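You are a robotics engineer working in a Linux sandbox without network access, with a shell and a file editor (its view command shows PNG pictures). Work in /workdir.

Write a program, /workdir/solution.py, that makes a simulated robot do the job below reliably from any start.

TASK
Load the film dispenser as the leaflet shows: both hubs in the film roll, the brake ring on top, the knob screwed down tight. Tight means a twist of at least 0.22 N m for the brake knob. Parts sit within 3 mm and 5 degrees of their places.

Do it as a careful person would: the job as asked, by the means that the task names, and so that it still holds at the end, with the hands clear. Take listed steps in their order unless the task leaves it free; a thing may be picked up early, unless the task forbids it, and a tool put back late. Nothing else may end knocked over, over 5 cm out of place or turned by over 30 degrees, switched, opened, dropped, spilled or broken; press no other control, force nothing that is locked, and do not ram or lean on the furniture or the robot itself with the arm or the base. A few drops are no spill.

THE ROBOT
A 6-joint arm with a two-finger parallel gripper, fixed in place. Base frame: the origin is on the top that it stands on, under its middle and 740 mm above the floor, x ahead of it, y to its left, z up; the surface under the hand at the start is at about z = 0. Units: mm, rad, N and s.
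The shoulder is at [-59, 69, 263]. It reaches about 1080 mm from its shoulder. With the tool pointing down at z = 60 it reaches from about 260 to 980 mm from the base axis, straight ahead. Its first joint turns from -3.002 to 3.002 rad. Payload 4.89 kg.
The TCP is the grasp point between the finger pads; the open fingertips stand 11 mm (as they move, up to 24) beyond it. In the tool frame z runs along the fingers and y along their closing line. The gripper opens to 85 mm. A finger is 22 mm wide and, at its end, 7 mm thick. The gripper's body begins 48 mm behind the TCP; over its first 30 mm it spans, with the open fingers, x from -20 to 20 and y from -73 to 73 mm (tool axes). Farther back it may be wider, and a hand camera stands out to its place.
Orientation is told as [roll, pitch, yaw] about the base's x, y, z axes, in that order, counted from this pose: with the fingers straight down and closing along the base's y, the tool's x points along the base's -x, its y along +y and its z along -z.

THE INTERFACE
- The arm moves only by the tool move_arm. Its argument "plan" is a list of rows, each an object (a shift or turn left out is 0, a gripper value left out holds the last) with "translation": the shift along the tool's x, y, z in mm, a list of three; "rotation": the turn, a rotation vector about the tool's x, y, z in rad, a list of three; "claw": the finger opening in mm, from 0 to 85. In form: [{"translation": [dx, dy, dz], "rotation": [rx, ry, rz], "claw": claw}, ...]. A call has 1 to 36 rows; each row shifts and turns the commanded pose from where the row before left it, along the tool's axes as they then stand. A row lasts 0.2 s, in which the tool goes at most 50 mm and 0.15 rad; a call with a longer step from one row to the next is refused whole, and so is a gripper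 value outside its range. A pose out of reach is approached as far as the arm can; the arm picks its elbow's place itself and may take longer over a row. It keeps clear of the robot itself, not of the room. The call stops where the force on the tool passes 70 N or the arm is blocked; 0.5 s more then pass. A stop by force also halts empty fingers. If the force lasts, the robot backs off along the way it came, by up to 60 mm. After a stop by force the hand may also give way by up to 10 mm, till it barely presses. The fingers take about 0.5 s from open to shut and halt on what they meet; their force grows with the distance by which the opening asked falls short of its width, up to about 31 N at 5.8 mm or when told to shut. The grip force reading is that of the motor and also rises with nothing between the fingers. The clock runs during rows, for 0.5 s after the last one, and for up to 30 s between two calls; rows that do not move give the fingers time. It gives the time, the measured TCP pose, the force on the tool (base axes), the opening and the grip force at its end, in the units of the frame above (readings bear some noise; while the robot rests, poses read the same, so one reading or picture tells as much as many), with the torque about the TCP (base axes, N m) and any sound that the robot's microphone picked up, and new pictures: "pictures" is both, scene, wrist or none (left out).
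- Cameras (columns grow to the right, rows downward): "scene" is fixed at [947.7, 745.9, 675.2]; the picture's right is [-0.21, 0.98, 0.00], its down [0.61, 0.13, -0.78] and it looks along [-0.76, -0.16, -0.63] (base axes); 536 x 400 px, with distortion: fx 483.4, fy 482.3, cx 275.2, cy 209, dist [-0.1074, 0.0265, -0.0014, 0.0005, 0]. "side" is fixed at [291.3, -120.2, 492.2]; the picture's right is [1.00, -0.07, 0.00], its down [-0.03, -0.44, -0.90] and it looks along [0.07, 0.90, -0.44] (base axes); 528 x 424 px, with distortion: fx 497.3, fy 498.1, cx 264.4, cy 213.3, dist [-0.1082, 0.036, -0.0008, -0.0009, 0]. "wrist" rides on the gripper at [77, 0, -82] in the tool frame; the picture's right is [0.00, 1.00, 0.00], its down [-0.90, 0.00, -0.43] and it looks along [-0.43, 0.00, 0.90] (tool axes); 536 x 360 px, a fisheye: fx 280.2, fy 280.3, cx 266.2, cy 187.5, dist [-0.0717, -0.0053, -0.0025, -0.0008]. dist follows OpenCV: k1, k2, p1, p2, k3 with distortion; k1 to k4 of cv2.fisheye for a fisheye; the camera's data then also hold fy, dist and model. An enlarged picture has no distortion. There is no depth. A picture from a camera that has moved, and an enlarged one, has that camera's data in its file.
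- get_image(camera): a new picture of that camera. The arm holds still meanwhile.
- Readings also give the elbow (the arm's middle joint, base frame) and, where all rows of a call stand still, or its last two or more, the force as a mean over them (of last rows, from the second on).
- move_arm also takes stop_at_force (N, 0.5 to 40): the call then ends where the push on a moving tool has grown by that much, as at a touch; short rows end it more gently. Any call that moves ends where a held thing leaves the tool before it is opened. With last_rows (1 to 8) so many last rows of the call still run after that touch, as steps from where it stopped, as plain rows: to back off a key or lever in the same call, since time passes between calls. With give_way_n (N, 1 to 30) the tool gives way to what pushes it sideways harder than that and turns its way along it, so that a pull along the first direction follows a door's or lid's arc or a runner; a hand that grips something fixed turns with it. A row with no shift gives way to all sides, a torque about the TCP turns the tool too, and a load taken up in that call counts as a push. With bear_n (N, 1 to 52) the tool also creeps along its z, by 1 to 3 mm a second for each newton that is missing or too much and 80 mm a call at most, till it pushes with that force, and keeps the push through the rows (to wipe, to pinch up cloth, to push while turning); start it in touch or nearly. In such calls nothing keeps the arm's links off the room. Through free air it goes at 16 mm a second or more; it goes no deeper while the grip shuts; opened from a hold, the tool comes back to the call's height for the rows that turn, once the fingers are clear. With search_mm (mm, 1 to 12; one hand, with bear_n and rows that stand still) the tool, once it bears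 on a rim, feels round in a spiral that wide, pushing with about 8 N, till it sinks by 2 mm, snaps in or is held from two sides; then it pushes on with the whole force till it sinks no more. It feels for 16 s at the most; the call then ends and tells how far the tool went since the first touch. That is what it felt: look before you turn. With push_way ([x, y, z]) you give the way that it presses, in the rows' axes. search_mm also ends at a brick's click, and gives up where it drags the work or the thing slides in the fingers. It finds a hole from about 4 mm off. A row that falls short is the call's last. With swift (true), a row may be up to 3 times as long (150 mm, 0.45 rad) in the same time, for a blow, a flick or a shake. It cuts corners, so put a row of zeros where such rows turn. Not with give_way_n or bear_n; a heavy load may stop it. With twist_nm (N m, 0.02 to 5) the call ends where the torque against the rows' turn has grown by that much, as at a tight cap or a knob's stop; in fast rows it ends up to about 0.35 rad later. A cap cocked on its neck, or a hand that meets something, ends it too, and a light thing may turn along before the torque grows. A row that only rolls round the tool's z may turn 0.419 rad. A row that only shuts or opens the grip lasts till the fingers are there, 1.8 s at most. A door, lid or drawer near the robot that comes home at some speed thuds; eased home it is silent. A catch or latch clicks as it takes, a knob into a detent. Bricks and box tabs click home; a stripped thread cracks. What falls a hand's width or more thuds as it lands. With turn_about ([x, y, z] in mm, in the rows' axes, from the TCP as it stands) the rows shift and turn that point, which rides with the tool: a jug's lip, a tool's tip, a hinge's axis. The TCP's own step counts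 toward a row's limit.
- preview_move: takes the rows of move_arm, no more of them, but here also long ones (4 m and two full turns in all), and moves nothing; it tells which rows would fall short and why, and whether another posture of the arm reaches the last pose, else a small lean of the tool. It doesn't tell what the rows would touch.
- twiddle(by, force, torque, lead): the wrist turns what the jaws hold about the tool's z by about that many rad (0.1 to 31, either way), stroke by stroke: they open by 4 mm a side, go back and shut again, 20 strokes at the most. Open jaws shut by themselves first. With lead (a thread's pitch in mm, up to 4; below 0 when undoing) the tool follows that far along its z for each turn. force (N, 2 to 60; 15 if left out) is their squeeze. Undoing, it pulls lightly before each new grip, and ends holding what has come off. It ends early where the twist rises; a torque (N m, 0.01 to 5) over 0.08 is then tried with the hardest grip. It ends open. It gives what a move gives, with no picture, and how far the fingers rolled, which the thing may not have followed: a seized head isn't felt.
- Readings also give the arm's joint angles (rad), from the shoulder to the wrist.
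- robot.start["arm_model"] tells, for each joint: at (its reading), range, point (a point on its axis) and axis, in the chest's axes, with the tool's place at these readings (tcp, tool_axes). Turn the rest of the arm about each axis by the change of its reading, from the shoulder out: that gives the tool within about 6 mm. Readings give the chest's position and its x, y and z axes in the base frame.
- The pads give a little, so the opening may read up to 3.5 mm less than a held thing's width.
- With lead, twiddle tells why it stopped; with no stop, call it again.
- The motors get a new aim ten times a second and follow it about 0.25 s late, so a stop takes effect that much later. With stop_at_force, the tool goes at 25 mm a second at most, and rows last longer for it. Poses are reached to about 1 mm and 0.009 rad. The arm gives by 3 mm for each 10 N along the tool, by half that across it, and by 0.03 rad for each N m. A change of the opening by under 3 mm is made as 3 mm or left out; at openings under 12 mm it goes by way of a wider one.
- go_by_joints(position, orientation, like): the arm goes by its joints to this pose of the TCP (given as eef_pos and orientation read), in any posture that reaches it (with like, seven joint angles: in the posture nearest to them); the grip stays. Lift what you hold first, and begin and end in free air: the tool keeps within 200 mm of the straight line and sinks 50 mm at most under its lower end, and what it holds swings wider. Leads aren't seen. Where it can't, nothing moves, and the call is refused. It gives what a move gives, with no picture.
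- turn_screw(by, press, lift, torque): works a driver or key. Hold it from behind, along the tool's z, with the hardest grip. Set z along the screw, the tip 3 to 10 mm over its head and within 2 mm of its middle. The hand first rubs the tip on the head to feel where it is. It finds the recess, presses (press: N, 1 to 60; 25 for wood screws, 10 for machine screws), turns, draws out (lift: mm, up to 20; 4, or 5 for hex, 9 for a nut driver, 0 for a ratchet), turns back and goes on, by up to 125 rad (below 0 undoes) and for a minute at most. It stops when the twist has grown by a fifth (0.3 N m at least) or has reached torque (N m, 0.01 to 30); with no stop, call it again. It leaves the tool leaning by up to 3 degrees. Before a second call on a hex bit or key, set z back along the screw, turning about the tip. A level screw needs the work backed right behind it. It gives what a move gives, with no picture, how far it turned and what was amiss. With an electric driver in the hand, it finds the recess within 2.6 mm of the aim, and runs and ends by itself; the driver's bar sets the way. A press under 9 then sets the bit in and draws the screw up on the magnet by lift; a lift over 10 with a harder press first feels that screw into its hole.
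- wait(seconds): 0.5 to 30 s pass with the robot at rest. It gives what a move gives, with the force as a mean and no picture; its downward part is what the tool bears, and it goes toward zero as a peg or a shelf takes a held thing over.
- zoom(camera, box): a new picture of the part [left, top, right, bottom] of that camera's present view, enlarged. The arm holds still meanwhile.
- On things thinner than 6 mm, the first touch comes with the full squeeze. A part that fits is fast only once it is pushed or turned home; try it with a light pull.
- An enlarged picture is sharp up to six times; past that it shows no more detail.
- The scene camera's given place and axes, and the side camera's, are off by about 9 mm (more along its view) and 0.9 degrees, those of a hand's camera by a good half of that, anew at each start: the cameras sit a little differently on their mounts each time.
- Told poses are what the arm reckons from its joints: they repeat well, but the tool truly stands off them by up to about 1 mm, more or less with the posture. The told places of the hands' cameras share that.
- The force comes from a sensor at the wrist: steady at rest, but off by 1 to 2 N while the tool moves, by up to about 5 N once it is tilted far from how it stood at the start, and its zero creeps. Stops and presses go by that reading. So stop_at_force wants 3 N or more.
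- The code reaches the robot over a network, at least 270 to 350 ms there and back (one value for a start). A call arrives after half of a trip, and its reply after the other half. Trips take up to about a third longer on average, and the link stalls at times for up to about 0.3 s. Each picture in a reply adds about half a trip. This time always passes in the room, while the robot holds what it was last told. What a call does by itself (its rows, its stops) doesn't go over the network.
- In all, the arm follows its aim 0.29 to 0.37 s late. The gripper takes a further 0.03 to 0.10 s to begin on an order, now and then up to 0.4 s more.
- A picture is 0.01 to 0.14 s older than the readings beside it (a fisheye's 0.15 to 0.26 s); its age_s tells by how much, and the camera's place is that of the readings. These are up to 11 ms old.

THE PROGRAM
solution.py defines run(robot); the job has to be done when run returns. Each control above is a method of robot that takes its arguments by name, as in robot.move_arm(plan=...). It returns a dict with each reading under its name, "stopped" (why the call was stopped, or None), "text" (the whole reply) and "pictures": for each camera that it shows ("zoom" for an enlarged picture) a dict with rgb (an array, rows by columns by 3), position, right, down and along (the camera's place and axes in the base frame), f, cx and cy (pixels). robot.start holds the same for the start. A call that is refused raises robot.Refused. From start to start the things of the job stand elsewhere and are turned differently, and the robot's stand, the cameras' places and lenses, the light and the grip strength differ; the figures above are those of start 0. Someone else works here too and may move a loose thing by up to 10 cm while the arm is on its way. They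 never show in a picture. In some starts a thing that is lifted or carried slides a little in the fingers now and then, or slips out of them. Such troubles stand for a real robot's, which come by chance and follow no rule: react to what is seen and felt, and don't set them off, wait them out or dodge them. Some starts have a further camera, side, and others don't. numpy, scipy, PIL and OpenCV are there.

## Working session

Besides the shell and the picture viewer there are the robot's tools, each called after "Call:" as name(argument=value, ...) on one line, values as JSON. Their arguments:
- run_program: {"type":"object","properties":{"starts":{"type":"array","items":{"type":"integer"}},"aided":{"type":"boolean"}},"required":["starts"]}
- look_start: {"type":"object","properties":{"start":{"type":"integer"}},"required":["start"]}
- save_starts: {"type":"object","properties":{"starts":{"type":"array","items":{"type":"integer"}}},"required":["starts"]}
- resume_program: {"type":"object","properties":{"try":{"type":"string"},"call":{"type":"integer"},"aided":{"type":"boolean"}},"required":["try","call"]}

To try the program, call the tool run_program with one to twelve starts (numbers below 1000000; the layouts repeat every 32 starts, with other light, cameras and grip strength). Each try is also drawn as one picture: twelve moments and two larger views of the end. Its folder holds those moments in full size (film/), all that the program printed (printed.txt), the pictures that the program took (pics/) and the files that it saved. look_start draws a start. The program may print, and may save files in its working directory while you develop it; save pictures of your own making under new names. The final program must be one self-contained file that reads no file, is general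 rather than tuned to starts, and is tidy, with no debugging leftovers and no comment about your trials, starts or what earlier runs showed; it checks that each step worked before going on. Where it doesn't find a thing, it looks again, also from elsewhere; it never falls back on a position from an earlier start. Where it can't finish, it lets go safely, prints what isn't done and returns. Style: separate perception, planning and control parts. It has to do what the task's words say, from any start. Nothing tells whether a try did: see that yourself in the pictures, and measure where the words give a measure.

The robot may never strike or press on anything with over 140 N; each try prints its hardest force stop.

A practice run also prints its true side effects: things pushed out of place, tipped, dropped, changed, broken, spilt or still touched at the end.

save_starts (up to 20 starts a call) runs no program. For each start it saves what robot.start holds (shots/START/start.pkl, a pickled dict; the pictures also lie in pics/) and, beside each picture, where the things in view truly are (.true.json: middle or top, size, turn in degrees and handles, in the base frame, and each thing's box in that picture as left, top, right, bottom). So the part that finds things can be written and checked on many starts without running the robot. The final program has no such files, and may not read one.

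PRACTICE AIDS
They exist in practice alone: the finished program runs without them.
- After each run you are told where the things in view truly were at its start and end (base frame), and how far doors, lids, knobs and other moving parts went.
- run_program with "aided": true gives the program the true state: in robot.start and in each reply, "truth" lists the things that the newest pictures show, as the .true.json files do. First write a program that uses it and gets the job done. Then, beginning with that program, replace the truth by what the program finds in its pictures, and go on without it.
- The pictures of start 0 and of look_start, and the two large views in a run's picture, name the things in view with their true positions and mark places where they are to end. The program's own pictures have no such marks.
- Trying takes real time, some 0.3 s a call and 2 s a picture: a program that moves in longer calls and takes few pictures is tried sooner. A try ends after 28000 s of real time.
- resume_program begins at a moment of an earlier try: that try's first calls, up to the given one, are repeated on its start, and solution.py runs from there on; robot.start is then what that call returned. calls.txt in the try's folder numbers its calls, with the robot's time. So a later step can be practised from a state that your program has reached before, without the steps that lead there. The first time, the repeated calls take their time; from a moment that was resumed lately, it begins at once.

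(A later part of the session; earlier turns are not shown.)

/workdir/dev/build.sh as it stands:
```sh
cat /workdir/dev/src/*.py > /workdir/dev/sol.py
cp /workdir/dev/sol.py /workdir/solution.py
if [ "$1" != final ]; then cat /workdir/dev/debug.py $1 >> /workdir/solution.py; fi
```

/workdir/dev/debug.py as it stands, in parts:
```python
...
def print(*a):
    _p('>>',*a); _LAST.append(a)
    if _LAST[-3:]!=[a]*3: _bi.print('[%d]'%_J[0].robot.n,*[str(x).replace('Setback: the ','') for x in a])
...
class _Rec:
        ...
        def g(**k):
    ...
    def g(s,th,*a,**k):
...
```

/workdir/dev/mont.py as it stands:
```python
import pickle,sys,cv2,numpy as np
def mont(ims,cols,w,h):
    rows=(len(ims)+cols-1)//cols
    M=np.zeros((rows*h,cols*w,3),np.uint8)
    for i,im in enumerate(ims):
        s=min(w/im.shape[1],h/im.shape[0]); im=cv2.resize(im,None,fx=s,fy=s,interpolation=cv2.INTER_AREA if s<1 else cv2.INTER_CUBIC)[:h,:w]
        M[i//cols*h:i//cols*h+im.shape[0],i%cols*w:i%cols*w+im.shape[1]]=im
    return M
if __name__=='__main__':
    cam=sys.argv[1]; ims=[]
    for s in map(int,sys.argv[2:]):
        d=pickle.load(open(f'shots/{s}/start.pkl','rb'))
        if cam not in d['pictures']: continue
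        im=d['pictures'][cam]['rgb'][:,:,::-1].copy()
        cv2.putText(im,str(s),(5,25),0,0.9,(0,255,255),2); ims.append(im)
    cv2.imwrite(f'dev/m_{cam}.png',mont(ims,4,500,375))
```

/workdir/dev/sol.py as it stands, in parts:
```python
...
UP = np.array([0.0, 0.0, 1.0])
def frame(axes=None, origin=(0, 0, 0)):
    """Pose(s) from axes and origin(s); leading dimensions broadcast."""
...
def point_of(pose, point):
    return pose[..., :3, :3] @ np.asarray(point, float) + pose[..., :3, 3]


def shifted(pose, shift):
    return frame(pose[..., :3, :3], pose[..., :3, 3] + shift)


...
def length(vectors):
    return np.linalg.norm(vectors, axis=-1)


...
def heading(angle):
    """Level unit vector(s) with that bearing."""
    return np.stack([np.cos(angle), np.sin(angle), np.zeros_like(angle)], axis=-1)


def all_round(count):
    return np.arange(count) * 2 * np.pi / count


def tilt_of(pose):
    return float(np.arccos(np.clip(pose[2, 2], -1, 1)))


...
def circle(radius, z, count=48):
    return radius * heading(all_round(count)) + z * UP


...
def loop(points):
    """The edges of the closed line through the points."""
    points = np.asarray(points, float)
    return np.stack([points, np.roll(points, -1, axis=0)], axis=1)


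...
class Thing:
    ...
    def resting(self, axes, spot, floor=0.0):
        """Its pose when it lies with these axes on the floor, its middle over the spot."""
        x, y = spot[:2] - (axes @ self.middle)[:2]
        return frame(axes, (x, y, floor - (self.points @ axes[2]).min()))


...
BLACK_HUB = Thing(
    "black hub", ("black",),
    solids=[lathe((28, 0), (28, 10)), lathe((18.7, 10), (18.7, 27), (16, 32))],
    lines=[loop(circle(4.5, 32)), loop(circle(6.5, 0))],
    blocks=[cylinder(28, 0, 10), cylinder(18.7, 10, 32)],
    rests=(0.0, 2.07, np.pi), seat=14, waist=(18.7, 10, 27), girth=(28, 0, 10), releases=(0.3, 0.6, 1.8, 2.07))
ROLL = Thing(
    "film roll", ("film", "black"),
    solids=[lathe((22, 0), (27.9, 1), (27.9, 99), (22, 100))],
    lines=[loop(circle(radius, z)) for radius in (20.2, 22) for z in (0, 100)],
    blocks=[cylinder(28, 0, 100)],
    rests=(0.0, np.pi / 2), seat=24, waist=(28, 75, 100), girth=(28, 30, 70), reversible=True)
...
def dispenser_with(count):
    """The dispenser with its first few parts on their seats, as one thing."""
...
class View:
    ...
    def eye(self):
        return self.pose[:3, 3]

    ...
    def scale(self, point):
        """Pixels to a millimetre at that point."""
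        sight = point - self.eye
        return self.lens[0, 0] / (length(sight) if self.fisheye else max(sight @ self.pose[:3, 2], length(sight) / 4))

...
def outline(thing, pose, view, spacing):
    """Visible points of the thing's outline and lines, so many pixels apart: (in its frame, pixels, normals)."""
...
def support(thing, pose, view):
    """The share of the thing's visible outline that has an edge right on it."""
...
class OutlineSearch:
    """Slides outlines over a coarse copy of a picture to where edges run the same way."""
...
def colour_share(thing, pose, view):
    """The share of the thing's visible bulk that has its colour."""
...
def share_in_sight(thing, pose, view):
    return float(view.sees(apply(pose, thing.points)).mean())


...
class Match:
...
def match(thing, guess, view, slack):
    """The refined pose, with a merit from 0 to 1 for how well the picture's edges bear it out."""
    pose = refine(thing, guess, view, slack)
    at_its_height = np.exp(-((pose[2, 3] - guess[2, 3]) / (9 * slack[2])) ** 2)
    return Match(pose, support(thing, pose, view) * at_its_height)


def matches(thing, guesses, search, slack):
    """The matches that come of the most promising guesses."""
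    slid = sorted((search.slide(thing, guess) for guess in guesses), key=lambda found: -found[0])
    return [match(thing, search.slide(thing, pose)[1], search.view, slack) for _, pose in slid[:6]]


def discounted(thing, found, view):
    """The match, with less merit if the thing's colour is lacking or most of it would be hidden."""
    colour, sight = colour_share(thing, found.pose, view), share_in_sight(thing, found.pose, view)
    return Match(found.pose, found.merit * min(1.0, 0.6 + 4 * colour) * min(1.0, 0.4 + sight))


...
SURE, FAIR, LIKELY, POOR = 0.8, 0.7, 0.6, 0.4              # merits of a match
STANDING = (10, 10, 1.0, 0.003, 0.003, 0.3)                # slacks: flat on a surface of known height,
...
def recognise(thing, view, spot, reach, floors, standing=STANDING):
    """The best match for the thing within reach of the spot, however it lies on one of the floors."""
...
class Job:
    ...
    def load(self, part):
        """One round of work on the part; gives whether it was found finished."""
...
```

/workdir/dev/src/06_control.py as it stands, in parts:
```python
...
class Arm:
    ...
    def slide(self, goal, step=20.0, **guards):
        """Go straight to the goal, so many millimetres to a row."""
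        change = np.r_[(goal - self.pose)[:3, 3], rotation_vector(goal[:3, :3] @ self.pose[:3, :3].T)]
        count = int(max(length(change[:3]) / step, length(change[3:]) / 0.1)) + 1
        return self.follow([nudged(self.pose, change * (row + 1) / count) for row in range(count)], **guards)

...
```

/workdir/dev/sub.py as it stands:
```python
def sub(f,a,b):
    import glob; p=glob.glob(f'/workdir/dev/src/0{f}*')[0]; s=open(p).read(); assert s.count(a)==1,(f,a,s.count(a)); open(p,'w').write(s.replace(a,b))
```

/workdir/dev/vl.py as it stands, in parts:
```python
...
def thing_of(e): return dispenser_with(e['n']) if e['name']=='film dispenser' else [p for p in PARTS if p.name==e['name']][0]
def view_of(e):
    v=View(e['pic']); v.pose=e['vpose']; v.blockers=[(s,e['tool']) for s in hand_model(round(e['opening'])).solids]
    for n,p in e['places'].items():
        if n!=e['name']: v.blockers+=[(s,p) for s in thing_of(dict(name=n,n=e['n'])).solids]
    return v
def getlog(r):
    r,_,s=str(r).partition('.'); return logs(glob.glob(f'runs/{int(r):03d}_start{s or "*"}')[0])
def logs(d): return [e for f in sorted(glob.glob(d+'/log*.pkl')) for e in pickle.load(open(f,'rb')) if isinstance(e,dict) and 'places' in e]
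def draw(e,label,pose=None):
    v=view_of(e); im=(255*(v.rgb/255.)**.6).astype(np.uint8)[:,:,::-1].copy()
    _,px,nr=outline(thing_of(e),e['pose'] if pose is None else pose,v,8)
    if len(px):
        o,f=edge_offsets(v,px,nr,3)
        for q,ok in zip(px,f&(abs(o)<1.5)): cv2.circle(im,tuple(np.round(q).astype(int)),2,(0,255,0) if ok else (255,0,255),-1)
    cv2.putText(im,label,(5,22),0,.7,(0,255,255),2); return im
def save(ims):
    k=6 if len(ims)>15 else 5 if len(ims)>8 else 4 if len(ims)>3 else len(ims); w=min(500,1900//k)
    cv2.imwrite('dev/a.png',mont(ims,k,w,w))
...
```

View /workdir/dev/b.png

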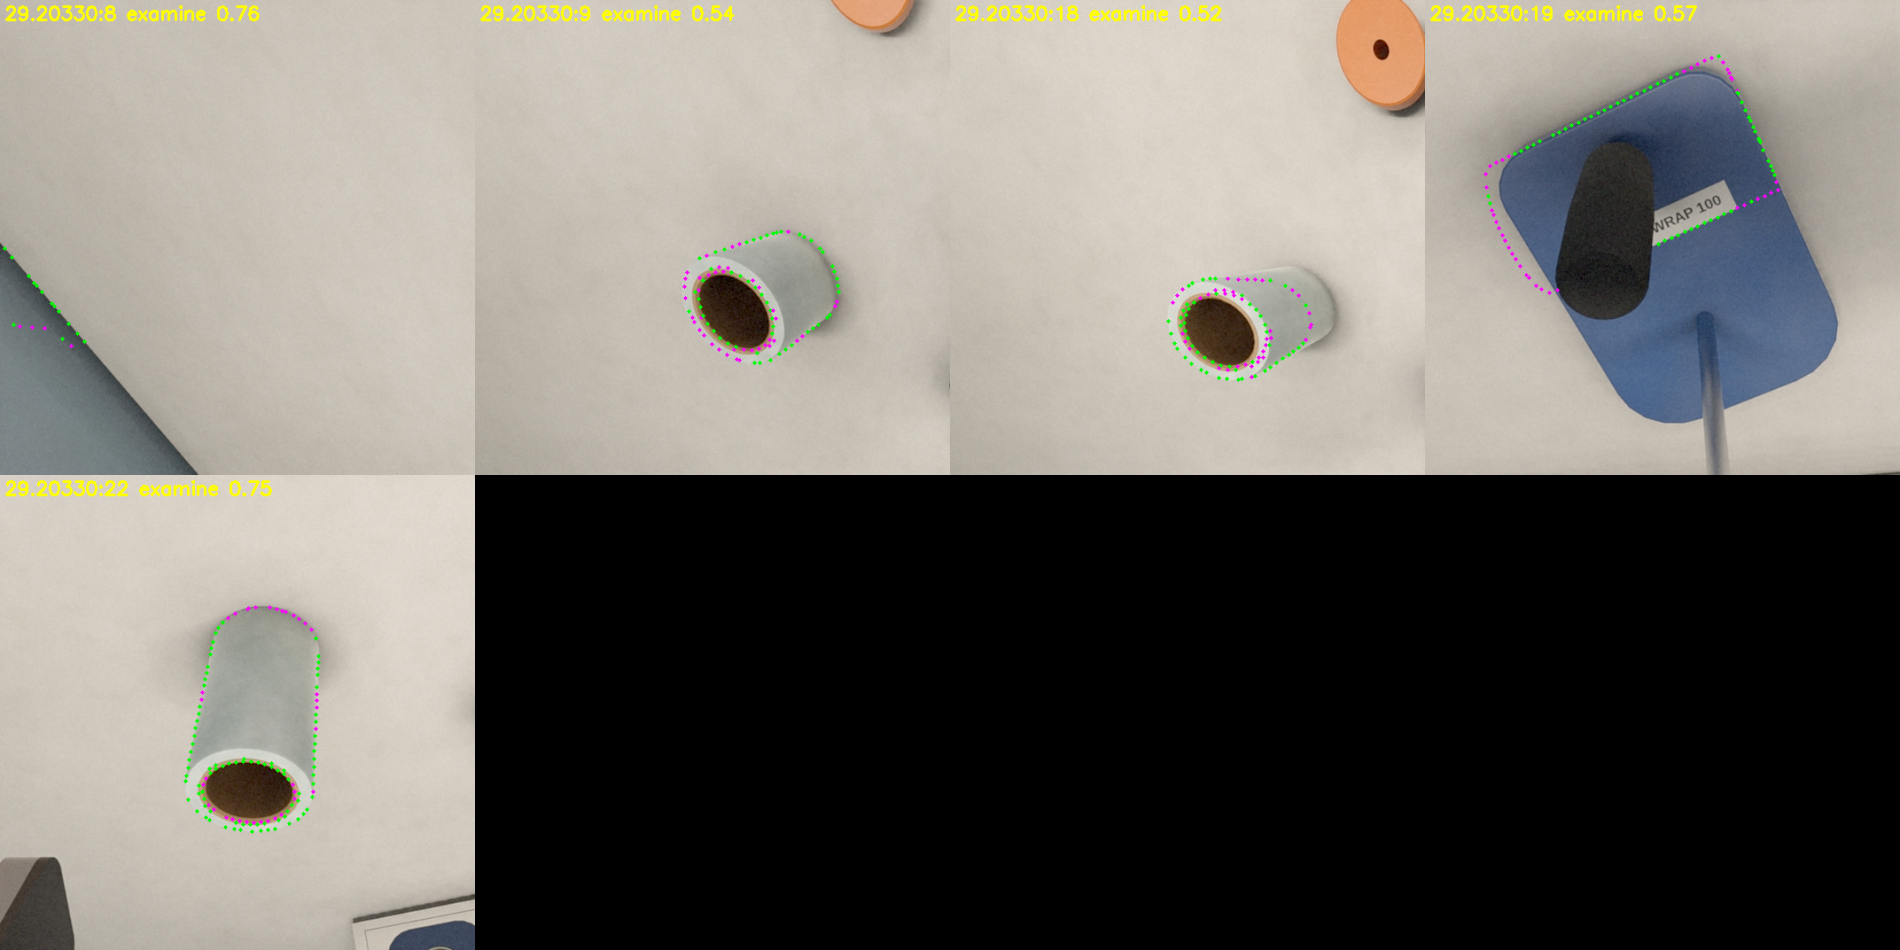

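View /workdir/dev/a.png

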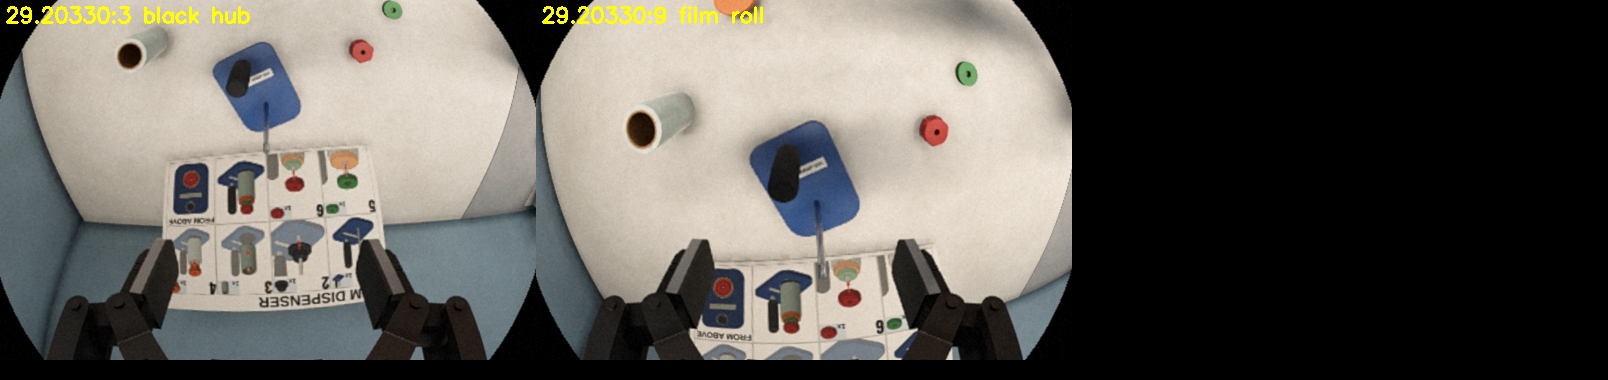

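```bash
cd /workdir && cat > dev/t.py <<'E'
import sys; sys.path.insert(0,'dev')
from vl import *
np.set_printoptions(precision=2,suppress=True)
L=getlog('29.20330'); ims=[]
for i in (9,18,22):
    e=L[i]; v=view_of(e); g=frame(origin=(558,857,0))
    m=match(ROLL,g,v,STANDING); print(i,support(ROLL,g,v),m.merit,m.pose[:3,3],discounted(ROLL,m,v).merit, v.scale(g[:3,3]), v.shape)
    ims.append(draw(e,f'{i} true',g)); ims.append(draw(e,f'{i} fit',m.pose))
e=L[8]; v=view_of(e); print(share_in_sight(BLACK_HUB,e['pose'],v),colour_share(BLACK_HUB,e['pose'],v),len(outline(BLACK_HUB,e['pose'],v,3)[0]),e['pose'][:3,3])
r=recognise(BLACK_HUB,v,np.array([886,938,16.]),45,(0,)); print(r.merit,r.pose[:3,3],share_in_sight(BLACK_HUB,r.pose,v),colour_share(BLACK_HUB,r.pose,v),len(outline(BLACK_HUB,r.pose,v,3)[0]))
ims.append(draw(e,'8',r.pose))
save(ims)
E
python dev/t.py
```

```text
9 0.43197278911564624 0.7483608616895077 [559.46 856.61  -0.29] 0.7483608616895077 1.562481627069386 [536 536]
18 0.4896551724137931 0.8020257424565274 [559.87 857.39   0.05] 0.8020257424565274 1.4642489443597637 [536 536]
22 0.43958868894601544 0.7501800407477232 [559.02 857.64   0.23] 0.7501800407477232 2.130070993286278 [536 536]
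0.525 0.992642879486084 50 [ 917.86 1003.15   18.7 ]
0.702987238823373 [ 917.86 1003.15   18.7 ] 0.525 0.992642879486084 50
```

View /workdir/dev/a.png

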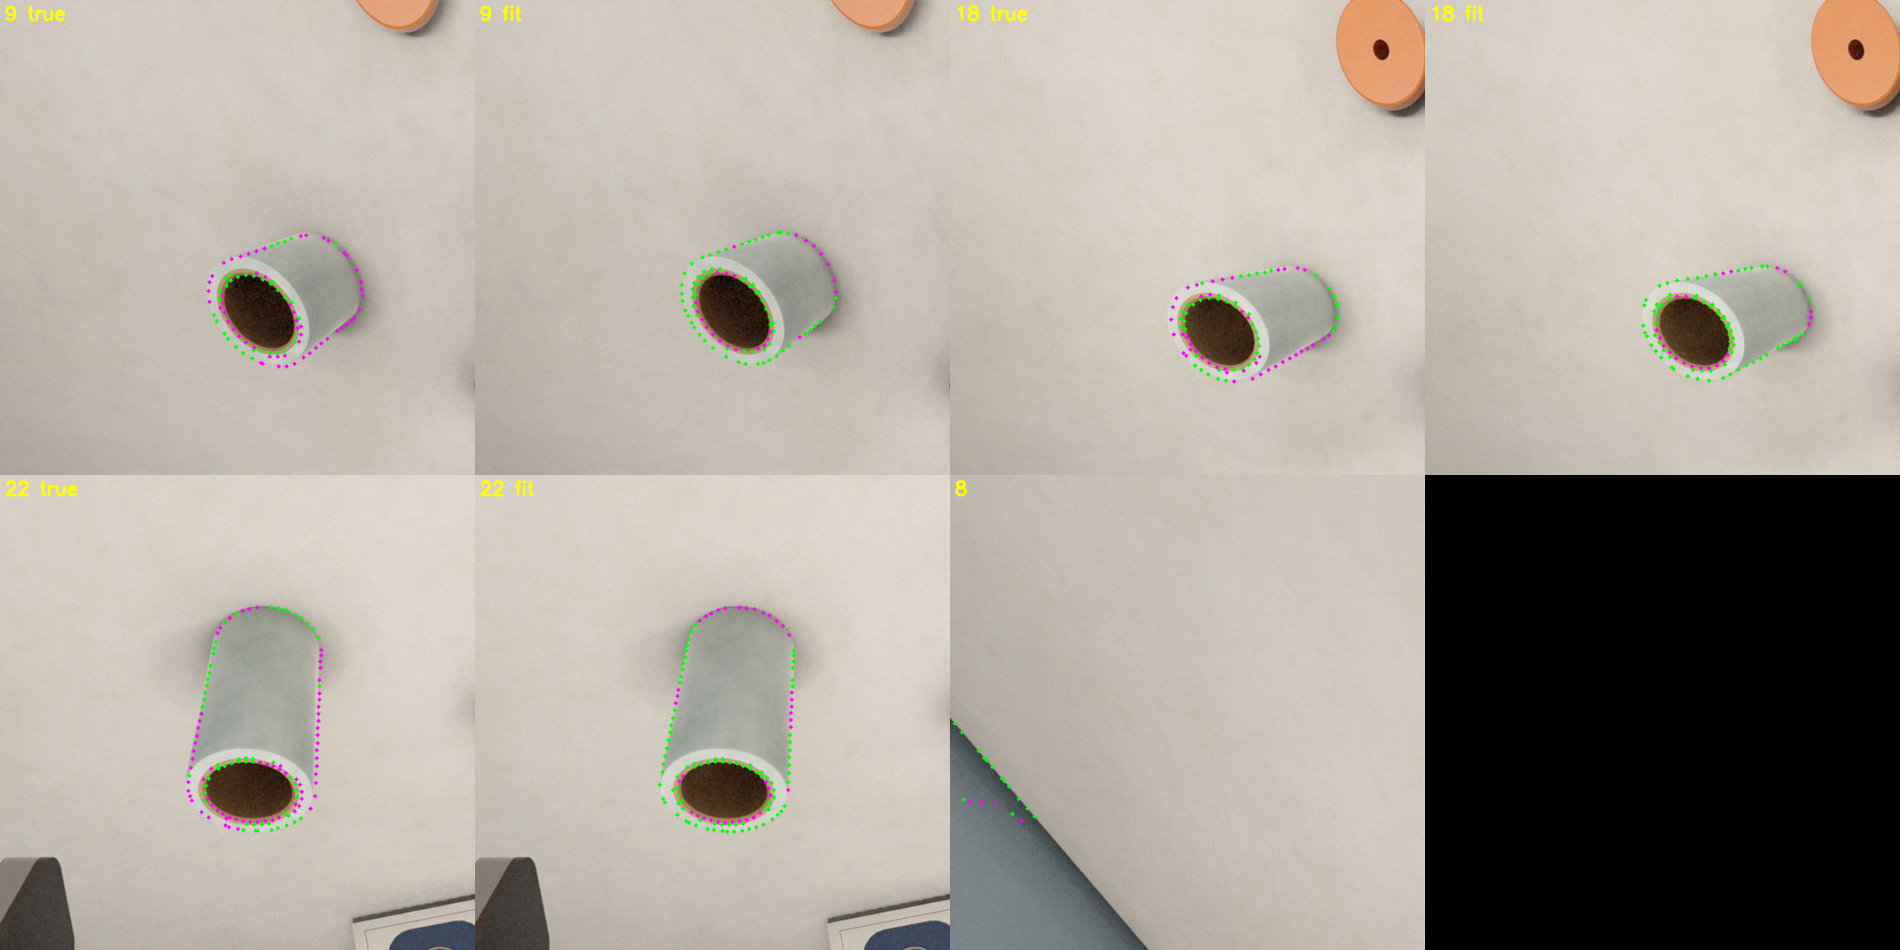

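```bash
cd /workdir && cat > dev/t.py <<'E'
import sys; sys.path.insert(0,'dev')
from vl import *
np.set_printoptions(precision=1,suppress=True)
L=getlog('29.20330'); ims=[]
for i,spot in ((9,(556,842,50.)),(18,(556,848,50.)),(22,(562,854,50.))):
    e=L[i]; v=view_of(e); spot=np.array(spot); s=OutlineSearch(v,45*v.scale(spot))
    g=ROLL.resting(np.eye(3),spot); a,p=s.slide(ROLL,g); b,q=s.slide(ROLL,p); c,r=s.slide(ROLL,q)
    m=match(ROLL,q,v,STANDING); m2=match(ROLL,frame(origin=m.pose[:3,3]*(1,1,0)),v,STANDING)
    print(i,round(a,2),p[:3,3],round(b,2),q[:3,3],round(c,2),r[:3,3],round(m.merit,2),m.pose[:3,3],round(m2.merit,2),m2.pose[:3,3])
    print([ (round(m.merit,2)) for d in 3*heading(all_round(6)) for m in [match(ROLL,shifted(q,d),v,STANDING)]])
E
python dev/t.py; ls runs | tail -40 | tr '\n' ' '; ls runs/029_start20000 runs/026_start922 | head -30
```

```text
9 0.7 [557.7 853.9   0. ] 0.72 [557.7 853.9   0. ] 0.72 [557.7 853.9   0. ] 0.54 [558.6 854.9  -0.2] 0.76 [559.4 856.6  -0.3]
[np.float64(0.75), np.float64(0.75), np.float64(0.47), np.float64(0.3), np.float64(0.36), np.float64(0.34)]
18 0.72 [558.  854.8   0. ] 0.74 [558.  854.8   0. ] 0.74 [558.  854.8   0. ] 0.51 [558.9 855.8  -0.3] 0.81 [559.9 857.4   0.1]
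[np.float64(0.8), np.float64(0.8), np.float64(0.49), np.float64(0.29), np.float64(0.32), np.float64(0.35)]
22 0.74 [559.4 856.5   0. ] 0.75 [559.4 856.5   0. ] 0.75 [559.4 856.5   0. ] 0.75 [559.1 857.6   0.2] 0.75 [559.  857.8   0.1]
[np.float64(0.74), np.float64(0.77), np.float64(0.76), np.float64(0.75), np.float64(0.62), np.float64(0.51)]
025_start606 025_start707 025_start808 025_start909 026_start127 026_start228 026_start329 026_start417 026_start430 026_start518 026_start531 026_start619 026_start632 026_start720 026_start821 026_start922 027_start114 027_start303 027_start417 027_start518 027_start531 027_start922 028_start114 028_start228 028_start303 028_start430 028_start707 028_start720 029_start20000 029_start20033 029_start20066 029_start20099 029_start20132 029_start20165 029_start20198 029_start20231 029_start20264 029_start20297 029_start20330 029_start20363 runs/026_start922:
calls.txt
debug.txt
film.png
printed.txt
solution.py

runs/029_start20000:
calls.txt
debug.txt
film
film.png
log_00.pkl
log_01.pkl
pics
printed.txt
solution.py
wide.pkl
```

```bash
cd /workdir && ls runs/02[78]*/log* 2>/dev/null | wc -l; cat > dev/t.py <<'E'
import sys,collections; sys.path.insert(0,'dev')
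from vl import *
np.set_printoptions(precision=1,suppress=True)
R=collections.defaultdict(list); ch=[]
for d in sorted(glob.glob('runs/02[789]_*')):
    for i,e in enumerate(logs(d)[:150]):
        if e['merit']<0.4: continue
        v=view_of(e); th=thing_of(e); n=len(outline(th,e['pose'],v,3)[0])
        if e['merit']>0.6: R[e['name'],e.get('kind')].append(n)
        if e['merit']>0.6 and n<100: print('few',d[5:],i,e['name'],e.get('kind'),n,round(e['merit'],2),round(discounted(th,Match(e['pose'],e['merit']),v).merit,2))
        if e['merit']<0.7:
            m=match(th,e['pose'],v,e['slack'])
            if m.merit>max(.6,e['merit']+.05): print('gain',d[5:],i,e['name'],e.get('kind'),n,round(e['merit'],2),round(m.merit,2),round(discounted(th,m,v).merit,2)); ch.append(draw(e,f"{d[6:8]}.{d[14:]}:{i} {e['merit']:.2f}>{m.merit:.2f}",m.pose))
for k,n in sorted(R.items()): print(k,len(n),np.percentile(n,[0,5,50]))
save(ch[:24])
E
python dev/t.py
```

```text
83
gain 027_start114 18 film roll examine 389 0.46 0.76 0.76
gain 027_start114 19 film roll examine 391 0.46 0.75 0.75
gain 027_start114 22 film roll examine 375 0.45 0.68 0.68
few 027_start114 34 black hub examine 99 0.95 0.95
gain 027_start114 76 film roll examine 140 0.47 0.8 0.8
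few 027_start303 11 brake knob examine 63 0.83 0.83
few 027_start303 76 orange hub examine 79 0.63 0.32
few 027_start303 82 orange hub examine 57 0.67 0.22
few 027_start303 83 orange hub examine 54 0.68 0.62
few 027_start303 88 orange hub examine 61 0.82 0.27
few 027_start303 95 orange hub examine 75 0.69 0.35
few 027_start303 101 orange hub examine 58 0.66 0.22
few 027_start303 114 orange hub examine 79 0.7 0.36
few 027_start417 0 film dispenser examine 96 0.97 0.77
few 027_start417 14 black hub examine 77 0.97 0.97
gain 027_start417 32 film roll examine 265 0.45 0.83 0.83
gain 027_start417 60 film roll examine 114 0.66 0.71 0.71
few 027_start417 62 film roll examine 96 0.6 0.24
gain 027_start922 41 film roll examine 172 0.65 0.7 0.42
few 027_start922 75 orange hub examine 56 0.62 0.62
gain 027_start922 75 orange hub examine 56 0.62 0.7 0.7
gain 028_start114 22 film roll examine 376 0.46 0.71 0.71
few 028_start114 25 film roll examine 77 0.73 0.32
gain 028_start114 26 film roll examine 394 0.43 0.71 0.71
gain 028_start114 27 film roll examine 387 0.45 0.73 0.73
few 028_start114 45 black hub examine 88 1.0 1.0
gain 028_start114 75 film roll examine 209 0.66 0.71 0.35
few 028_start114 149 brake ring examine 94 0.93 0.83
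gain 028_start228 92 brake knob examine 212 0.61 0.73 0.34
few 028_start228 99 brake knob examine 83 0.69 0.41
few 028_start228 102 brake knob examine 86 0.69 0.41
few 028_start228 103 brake knob examine 51 0.8 0.25
few 028_start228 104 brake knob examine 50 0.64 0.63
few 028_start303 11 brake knob examine 62 0.81 0.81
gain 028_start303 15 film roll examine 236 0.47 0.77 0.77
few 028_start303 32 black hub examine 94 0.98 0.89
few 028_start303 42 black hub examine 97 0.96 0.87
few 028_start303 57 black hub examine 72 0.72 0.58
few 028_start303 67 black hub confirm 79 1.0 0.29
few 028_start303 81 black hub examine 60 0.74 0.6
few 028_start303 93 black hub examine 66 0.69 0.54
few 028_start303 108 black hub examine 97 0.97 0.87
few 028_start430 19 film roll examine 99 0.84 0.49
few 028_start430 21 brake knob examine 63 0.79 0.79
gain 028_start430 104 film dispenser confirm 484 0.62 0.68 0.68
few 028_start707 0 film dispenser examine 97 0.8 0.51
few 028_start707 21 black hub examine 63 0.68 0.31
gain 028_start707 76 orange hub confirm 247 0.5 0.61 0.56
few 028_start707 77 orange hub examine 75 0.81 0.34
few 028_start707 78 orange hub examine 76 0.68 0.47
few 028_start707 79 orange hub examine 50 0.8 0.27
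few 028_start707 80 orange hub examine 95 0.61 0.47
few 028_start707 81 orange hub examine 95 0.87 0.32
few 028_start707 96 orange hub examine 79 0.89 0.27
few 028_start707 100 orange hub examine 97 0.88 0.37
gain 028_start707 104 orange hub examine 162 0.55 0.62 0.62
gain 028_start707 114 orange hub confirm 237 0.52 0.61 0.56
few 028_start707 115 orange hub examine 51 0.78 0.25
few 028_start707 117 orange hub examine 50 0.8 0.26
few 028_start707 119 orange hub examine 98 0.9 0.38
gain 028_start707 123 orange hub examine 158 0.52 0.63 0.63
few 028_start707 133 orange hub examine 76 0.84 0.34
gain 028_start707 134 orange hub examine 122 0.64 0.69 0.6
few 028_start707 135 orange hub examine 55 0.84 0.29
few 028_start720 9 brake ring examine 96 0.82 0.82
gain 028_start720 87 brake knob examine 308 0.59 0.81 0.81
few 028_start720 88 brake knob examine 72 0.61 0.37
few 029_start20033 12 black hub examine 80 0.92 0.92
few 029_start20033 14 orange hub examine 64 0.92 0.92
gain 029_start20066 15 film roll examine 329 0.64 0.71 0.71
few 029_start20231 13 black hub examine 66 0.65 0.65
gain 029_start20231 24 film roll examine 375 0.59 0.9 0.9
gain 029_start20231 25 film roll examine 372 0.6 0.91 0.91
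few 029_start20297 5 black hub examine 99 1.0 1.0
few 029_start20297 19 brake knob examine 58 0.95 0.95
few 029_start20330 8 black hub examine 50 0.76 0.7
gain 029_start20330 15 film roll examine 293 0.53 0.75 0.75
few 029_start20330 83 brake ring examine 80 0.84 0.84
('black hub', 'confirm') 113 [ 79.  244.8 297. ]
('black hub', 'examine') 77 [ 50.  66. 143.]
('black hub', 'in_hand') 24 [168.  175.8 283. ]
('black hub', 'on_spindle') 24 [165.  169.2 268. ]
('brake knob', 'confirm') 89 [315.  359.4 447. ]
('brake knob', 'examine') 58 [ 50.   61.4 215.5]
('brake knob', 'in_hand') 17 [413.  413.8 446. ]
('brake knob', 'on_spindle') 17 [497. 501. 513.]
('brake ring', 'confirm') 70 [117.  249.5 288.5]
('brake ring', 'examine') 51 [ 80.  100.5 145. ]
('brake ring', 'in_hand') 20 [244.  267.8 300. ]
('brake ring', 'on_spindle') 19 [209.  307.1 322. ]
('film dispenser', 'confirm') 463 [226. 402. 557.]
('film dispenser', 'examine') 29 [ 96.  100.2 282. ]
('film roll', 'confirm') 175 [266.  298.5 709. ]
('film roll', 'examine') 121 [ 77. 118. 223.]
('film roll', 'in_hand') 24 [504.  587.5 623.5]
('film roll', 'on_spindle') 24 [581. 587. 592.]
('orange hub', 'confirm') 116 [229. 282. 306.]
('orange hub', 'examine') 101 [ 50.  56. 156.]
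('orange hub', 'in_hand') 20 [299.  299.9 317. ]
('orange hub', 'on_spindle') 20 [236.  238.8 244. ]
```

View /workdir/dev/a.png

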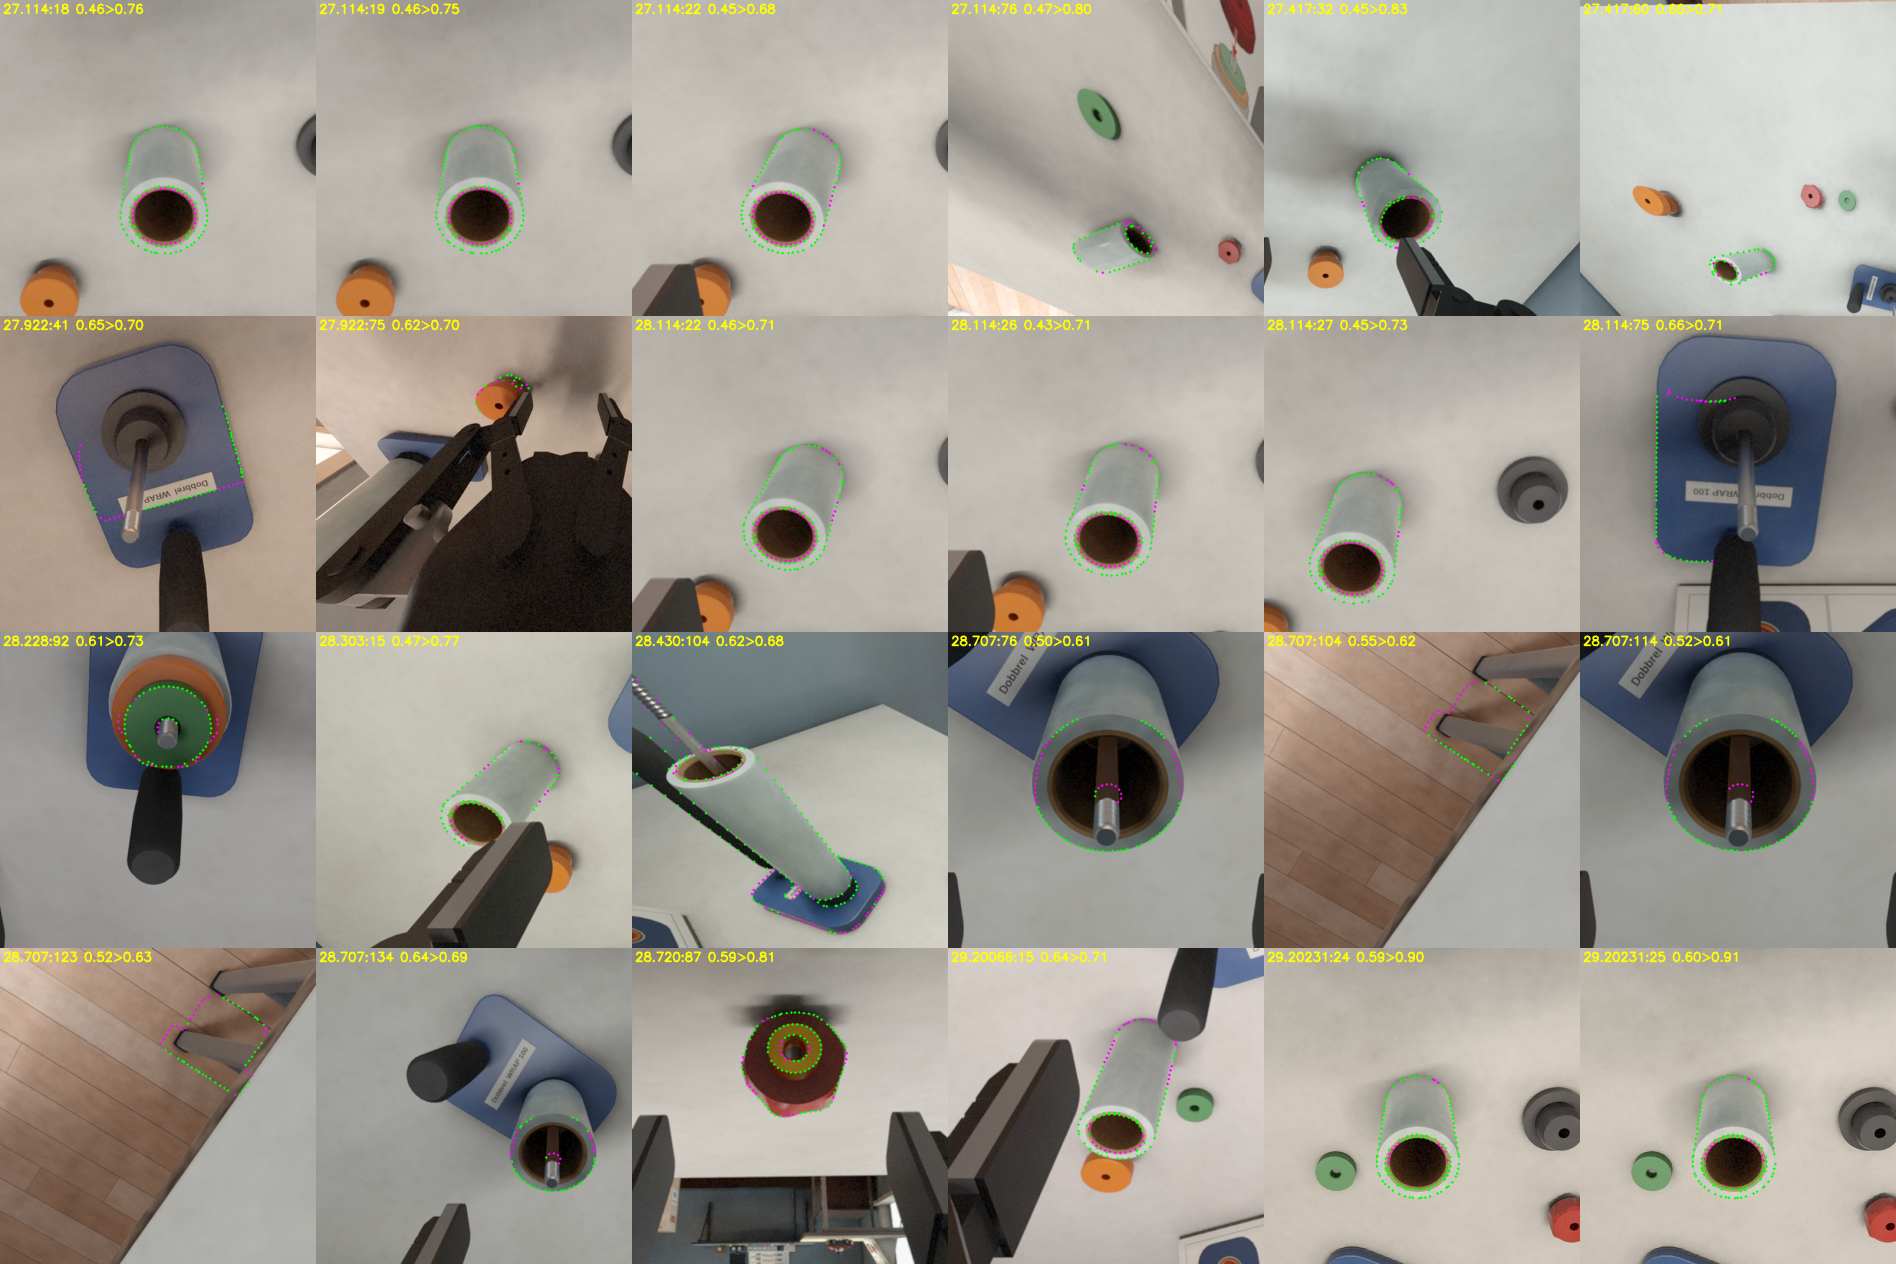

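```bash
cd /workdir && cat > dev/t.py <<'E'
import sys,collections; sys.path.insert(0,'dev')
from vl import *
np.set_printoptions(precision=2,suppress=True)
C=[]
for d in sorted(glob.glob('runs/02[789]_*')):
    for i,e in enumerate(logs(d)[:100]):
        if e['name']!='film roll' or e['merit']<0.4 or e.get('kind')!='examine': continue
        v=view_of(e); g=ROLL.resting(np.eye(3),point_of(e['pose'],ROLL.middle))
        if tilt_of(e['pose'])>.5: continue
        m=max(match(ROLL,shifted(g,s),v,STANDING) for s in [0*UP,*(3*heading(all_round(4)))])
        if discounted(ROLL,m,v).merit>.62: C.append((e,m.pose))
print(len(C)); pickle.dump(C,open('/tmp/C.pkl','wb'))
rng=np.random.default_rng(0); offs=rng.normal(size=(len(C),3))*(10,10,0)
for radii in((20.2,22),(22,),(19,22),(19.5,22),(19,20.2,22)):
    ROLL.lines=[loop(circle(r,z)) for r in radii for z in(0,100)]
    A=[]
    for (e,P),o in zip(C,offs):
        v=view_of(e); spot=point_of(P,ROLL.middle)+o; s=OutlineSearch(v,45*v.scale(spot))
        m=matches(ROLL,[ROLL.resting(np.eye(3),spot)],s,STANDING)[0]; m2=match(ROLL,m.pose,v,STANDING); t=match(ROLL,P,v,STANDING)
        A.append((m.merit,max(m,m2).merit,t.merit))
    A=np.array(A); print(radii,'<.6',(A<.6).sum(0),'<.7',(A<.7).sum(0),'median',np.median(A,0),'min true',A[:,2].min())
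E
python dev/t.py
```

```text
73
(20.2, 22) <.6 [29 13  0] <.7 [31 16  3] median [0.76 0.77 0.79] min true 0.6910702436174087
(22,) <.6 [14 12  1] <.7 [16 14  7] median [0.88 0.9  0.91] min true 0.5949877829321041
(19, 22) <.6 [0 0 0] <.7 [5 5 5] median [0.85 0.85 0.85] min true 0.6045634482510313
(19.5, 22) <.6 [5 1 0] <.7 [9 5 5] median [0.81 0.81 0.81] min true 0.622045765295796
(19, 20.2, 22) <.6 [1 0 0] <.7 [8 4 6] median [0.77 0.78 0.77] min true 0.6277448875104961
```

```bash
cd /workdir && cat > dev/t.py <<'E'
import sys,collections; sys.path.insert(0,'dev')
from vl import *
np.set_printoptions(precision=2,suppress=True)
C=collections.defaultdict(list)
for d in sorted(glob.glob('runs/02[789]_*')):
    for i,e in enumerate(logs(d)[:100]):
        if e['merit']<0.6 or (e.get('kind')=='examine' and tilt_of(e['pose'])<.5): continue
        if e['name']=='film roll' or (e['name']=='film dispenser' and e['n']==2):
            if discounted(thing_of(e),Match(e['pose'],e['merit']),view_of(e)).merit>.6 or e['kind']!='examine': C[e['name'],e['kind'],bool(.5<tilt_of(e['pose'])<2.6)].append(e)
rng=np.random.default_rng(0)
for radii in((20.2,22),(19,22),(18.8,22),(19,20.2,22)):
    ROLL.lines=[loop(circle(r,z)) for r in radii for z in(0,100)]; dispenser_with.cache_clear(); print(radii)
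    rng=np.random.default_rng(0)
    for k,E in sorted(C.items()):
        A=[]
        for e in E:
            v=view_of(e); m=match(thing_of(e),shifted(e['pose'],rng.normal(size=3)*(1,1,0)),v,e['slack']); A.append((m.merit,length((m.pose-e['pose'])[:2,3]),(m.pose-e['pose'])[2,3]))
        A=np.array(A); print('  ',k,len(A),'merit',np.percentile(A[:,0],[0,5,50]),'xy',np.percentile(A[:,1],[50,95,100]),'z',np.percentile(A[:,2],[5,50,95]))
E
python dev/t.py
```

```text
(20.2, 22)
   ('film dispenser', 'confirm', False) 64 merit [0.71 0.76 0.88] xy [0.05 0.2  0.61] z [-0.12  0.    0.11]
   ('film roll', 'confirm', False) 129 merit [0.68 0.85 0.91] xy [0.03 0.08 0.22] z [-0.    0.01  0.05]
   ('film roll', 'confirm', True) 29 merit [0.67 0.78 0.89] xy [0.01 0.07 0.15] z [-0.09  0.    0.14]
   ('film roll', 'examine', True) 32 merit [0.42 0.46 0.59] xy [0.17 3.29 6.88] z [-8.74  0.04  1.61]
   ('film roll', 'in_hand', False) 22 merit [0.55 0.57 0.82] xy [0.01 0.26 1.75] z [-0.  -0.   1.3]
   ('film roll', 'on_spindle', False) 22 merit [0.83 0.85 0.89] xy [0.04 0.12 0.14] z [-0.16  0.01  0.06]
(19, 22)
   ('film dispenser', 'confirm', False) 64 merit [0.71 0.76 0.88] xy [0.05 0.28 0.94] z [-0.12  0.01  0.19]
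   ('film roll', 'confirm', False) 129 merit [0.25 0.71 0.79] xy [0.04 0.2  3.01] z [-0.63 -0.01  0.05]
   ('film roll', 'confirm', True) 29 merit [0.65 0.67 0.77] xy [0.02 0.13 0.19] z [-0.07  0.01  0.23]
   ('film roll', 'examine', True) 32 merit [0.4  0.46 0.6 ] xy [0.61 3.34 7.19] z [-8.1   0.05  2.15]
   ('film roll', 'in_hand', False) 22 merit [0.68 0.68 0.71] xy [0.02 0.29 0.72] z [-0.07  0.02  0.06]
   ('film roll', 'on_spindle', False) 22 merit [0.75 0.78 0.8 ] xy [0.05 0.08 0.1 ] z [-0.    0.06  0.14]
(18.8, 22)
   ('film dispenser', 'confirm', False) 64 merit [0.71 0.76 0.89] xy [0.05 0.28 0.99] z [-0.14  0.02  0.19]
   ('film roll', 'confirm', False) 129 merit [0.25 0.7  0.79] xy [0.04 0.17 3.15] z [-0.34 -0.01  0.06]
   ('film roll', 'confirm', True) 29 merit [0.61 0.66 0.84] xy [0.03 0.09 0.23] z [-0.24  0.01  0.16]
   ('film roll', 'examine', True) 32 merit [0.42 0.48 0.6 ] xy [0.35 3.64 6.77] z [-8.34  0.06  1.51]
   ('film roll', 'in_hand', False) 22 merit [0.68 0.68 0.71] xy [0.02 0.19 1.15] z [-0.05  0.02  0.06]
   ('film roll', 'on_spindle', False) 22 merit [0.76 0.78 0.8 ] xy [0.04 0.08 0.09] z [-0.03  0.07  0.11]
(19, 20.2, 22)
   ('film dispenser', 'confirm', False) 64 merit [0.71 0.76 0.88] xy [0.05 0.21 0.81] z [-0.14 -0.03  0.09]
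   ('film roll', 'confirm', False) 129 merit [0.26 0.69 0.79] xy [0.03 0.15 1.83] z [-0.07  0.01  0.06]
   ('film roll', 'confirm', True) 29 merit [0.56 0.66 0.76] xy [0.01 0.06 0.15] z [-0.04  0.    0.14]
   ('film roll', 'examine', True) 32 merit [0.4  0.47 0.58] xy [0.24 4.07 7.29] z [-8.42  0.03  1.84]
   ('film roll', 'in_hand', False) 22 merit [0.45 0.67 0.7 ] xy [0.02 0.27 1.59] z [-0.01 -0.    0.01]
   ('film roll', 'on_spindle', False) 22 merit [0.71 0.73 0.77] xy [0.04 0.12 0.14] z [-0.15  0.02  0.07]
```

```bash
cd /workdir && python - <<'E'
import sys; sys.path.insert(0,'dev')
from sub import sub
sub(3,'''    return [match(thing, search.slide(thing, pose)[1], search.view, slack) for _, pose in slid[:6]]
''','''    starts = [search.slide(thing, pose)[1] for _, pose in slid[:6]]
    beside = shifted(starts[0], 2.5 * heading(all_round(6 - len(starts))))     # the coarse search mixes up close edges
    return [match(thing, start, search.view, slack) for start in (*starts, *beside)]
''')
sub(1,"return np.arange(count) * 2 * np.pi / count","return np.linspace(0, 2 * np.pi, count, endpoint=False)")
sub(3,'''    return float(np.mean(found & (np.abs(offsets) < 1.5)))''','''    return float(np.sum(found & (np.abs(offsets) < 1.5)) / max(len(points), 70))      # a short outline proves little''')
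sub(6,"if LIKELY < found.merit < FAIR:","if LIKELY < found.merit < SURE:")
E
bash dev/build.sh; cat > dev/t.py <<'E'
import sys,collections; sys.path.insert(0,'dev')
from vl import *
np.set_printoptions(precision=2,suppress=True)
C=pickle.load(open('/tmp/C.pkl','rb'))
rng=np.random.default_rng(0); offs=rng.normal(size=(len(C),3))*(10,10,0)
A=[]
for (e,P),o in zip(C,offs):
    v=view_of(e); spot=point_of(P,ROLL.middle)+o
    m=recognise(ROLL,v,spot,45,(0,)); m2=recognise(ROLL,v,spot,45,(0,14)); A.append((m.merit,m2.merit,length((m.pose-P)[:3,3])))
A=np.array(A); print('<.6',(A<.6).sum(0),'<.7',(A<.7).sum(0),'median',np.median(A,0),A.max(0))
E
python dev/t.py; awk 'length>120' dev/sol.py
```

```text
<.6 [ 0  2 72] <.7 [ 3  7 72] median [0.8  0.79 0.04] [0.9  0.9  4.85]
```

```bash
cd /workdir && python - <<'E'
import sys; sys.path.insert(0,'dev')
from sub import sub
sub(6,'''        if LIKELY < found.merit < SURE:
            target = point_of(found.pose, thing.middle)
''','''        target = point_of(found.pose, thing.middle)
        if LIKELY < found.merit < (FAIR if length(target - self.arm.pose[:3, 3]) < 350 else SURE):
''')
E
bash dev/build.sh; awk 'length>120' dev/sol.py; python -m pyflakes dev/sol.py 2>&1 | head
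```

```text
python3.13: No module named pyflakes
```

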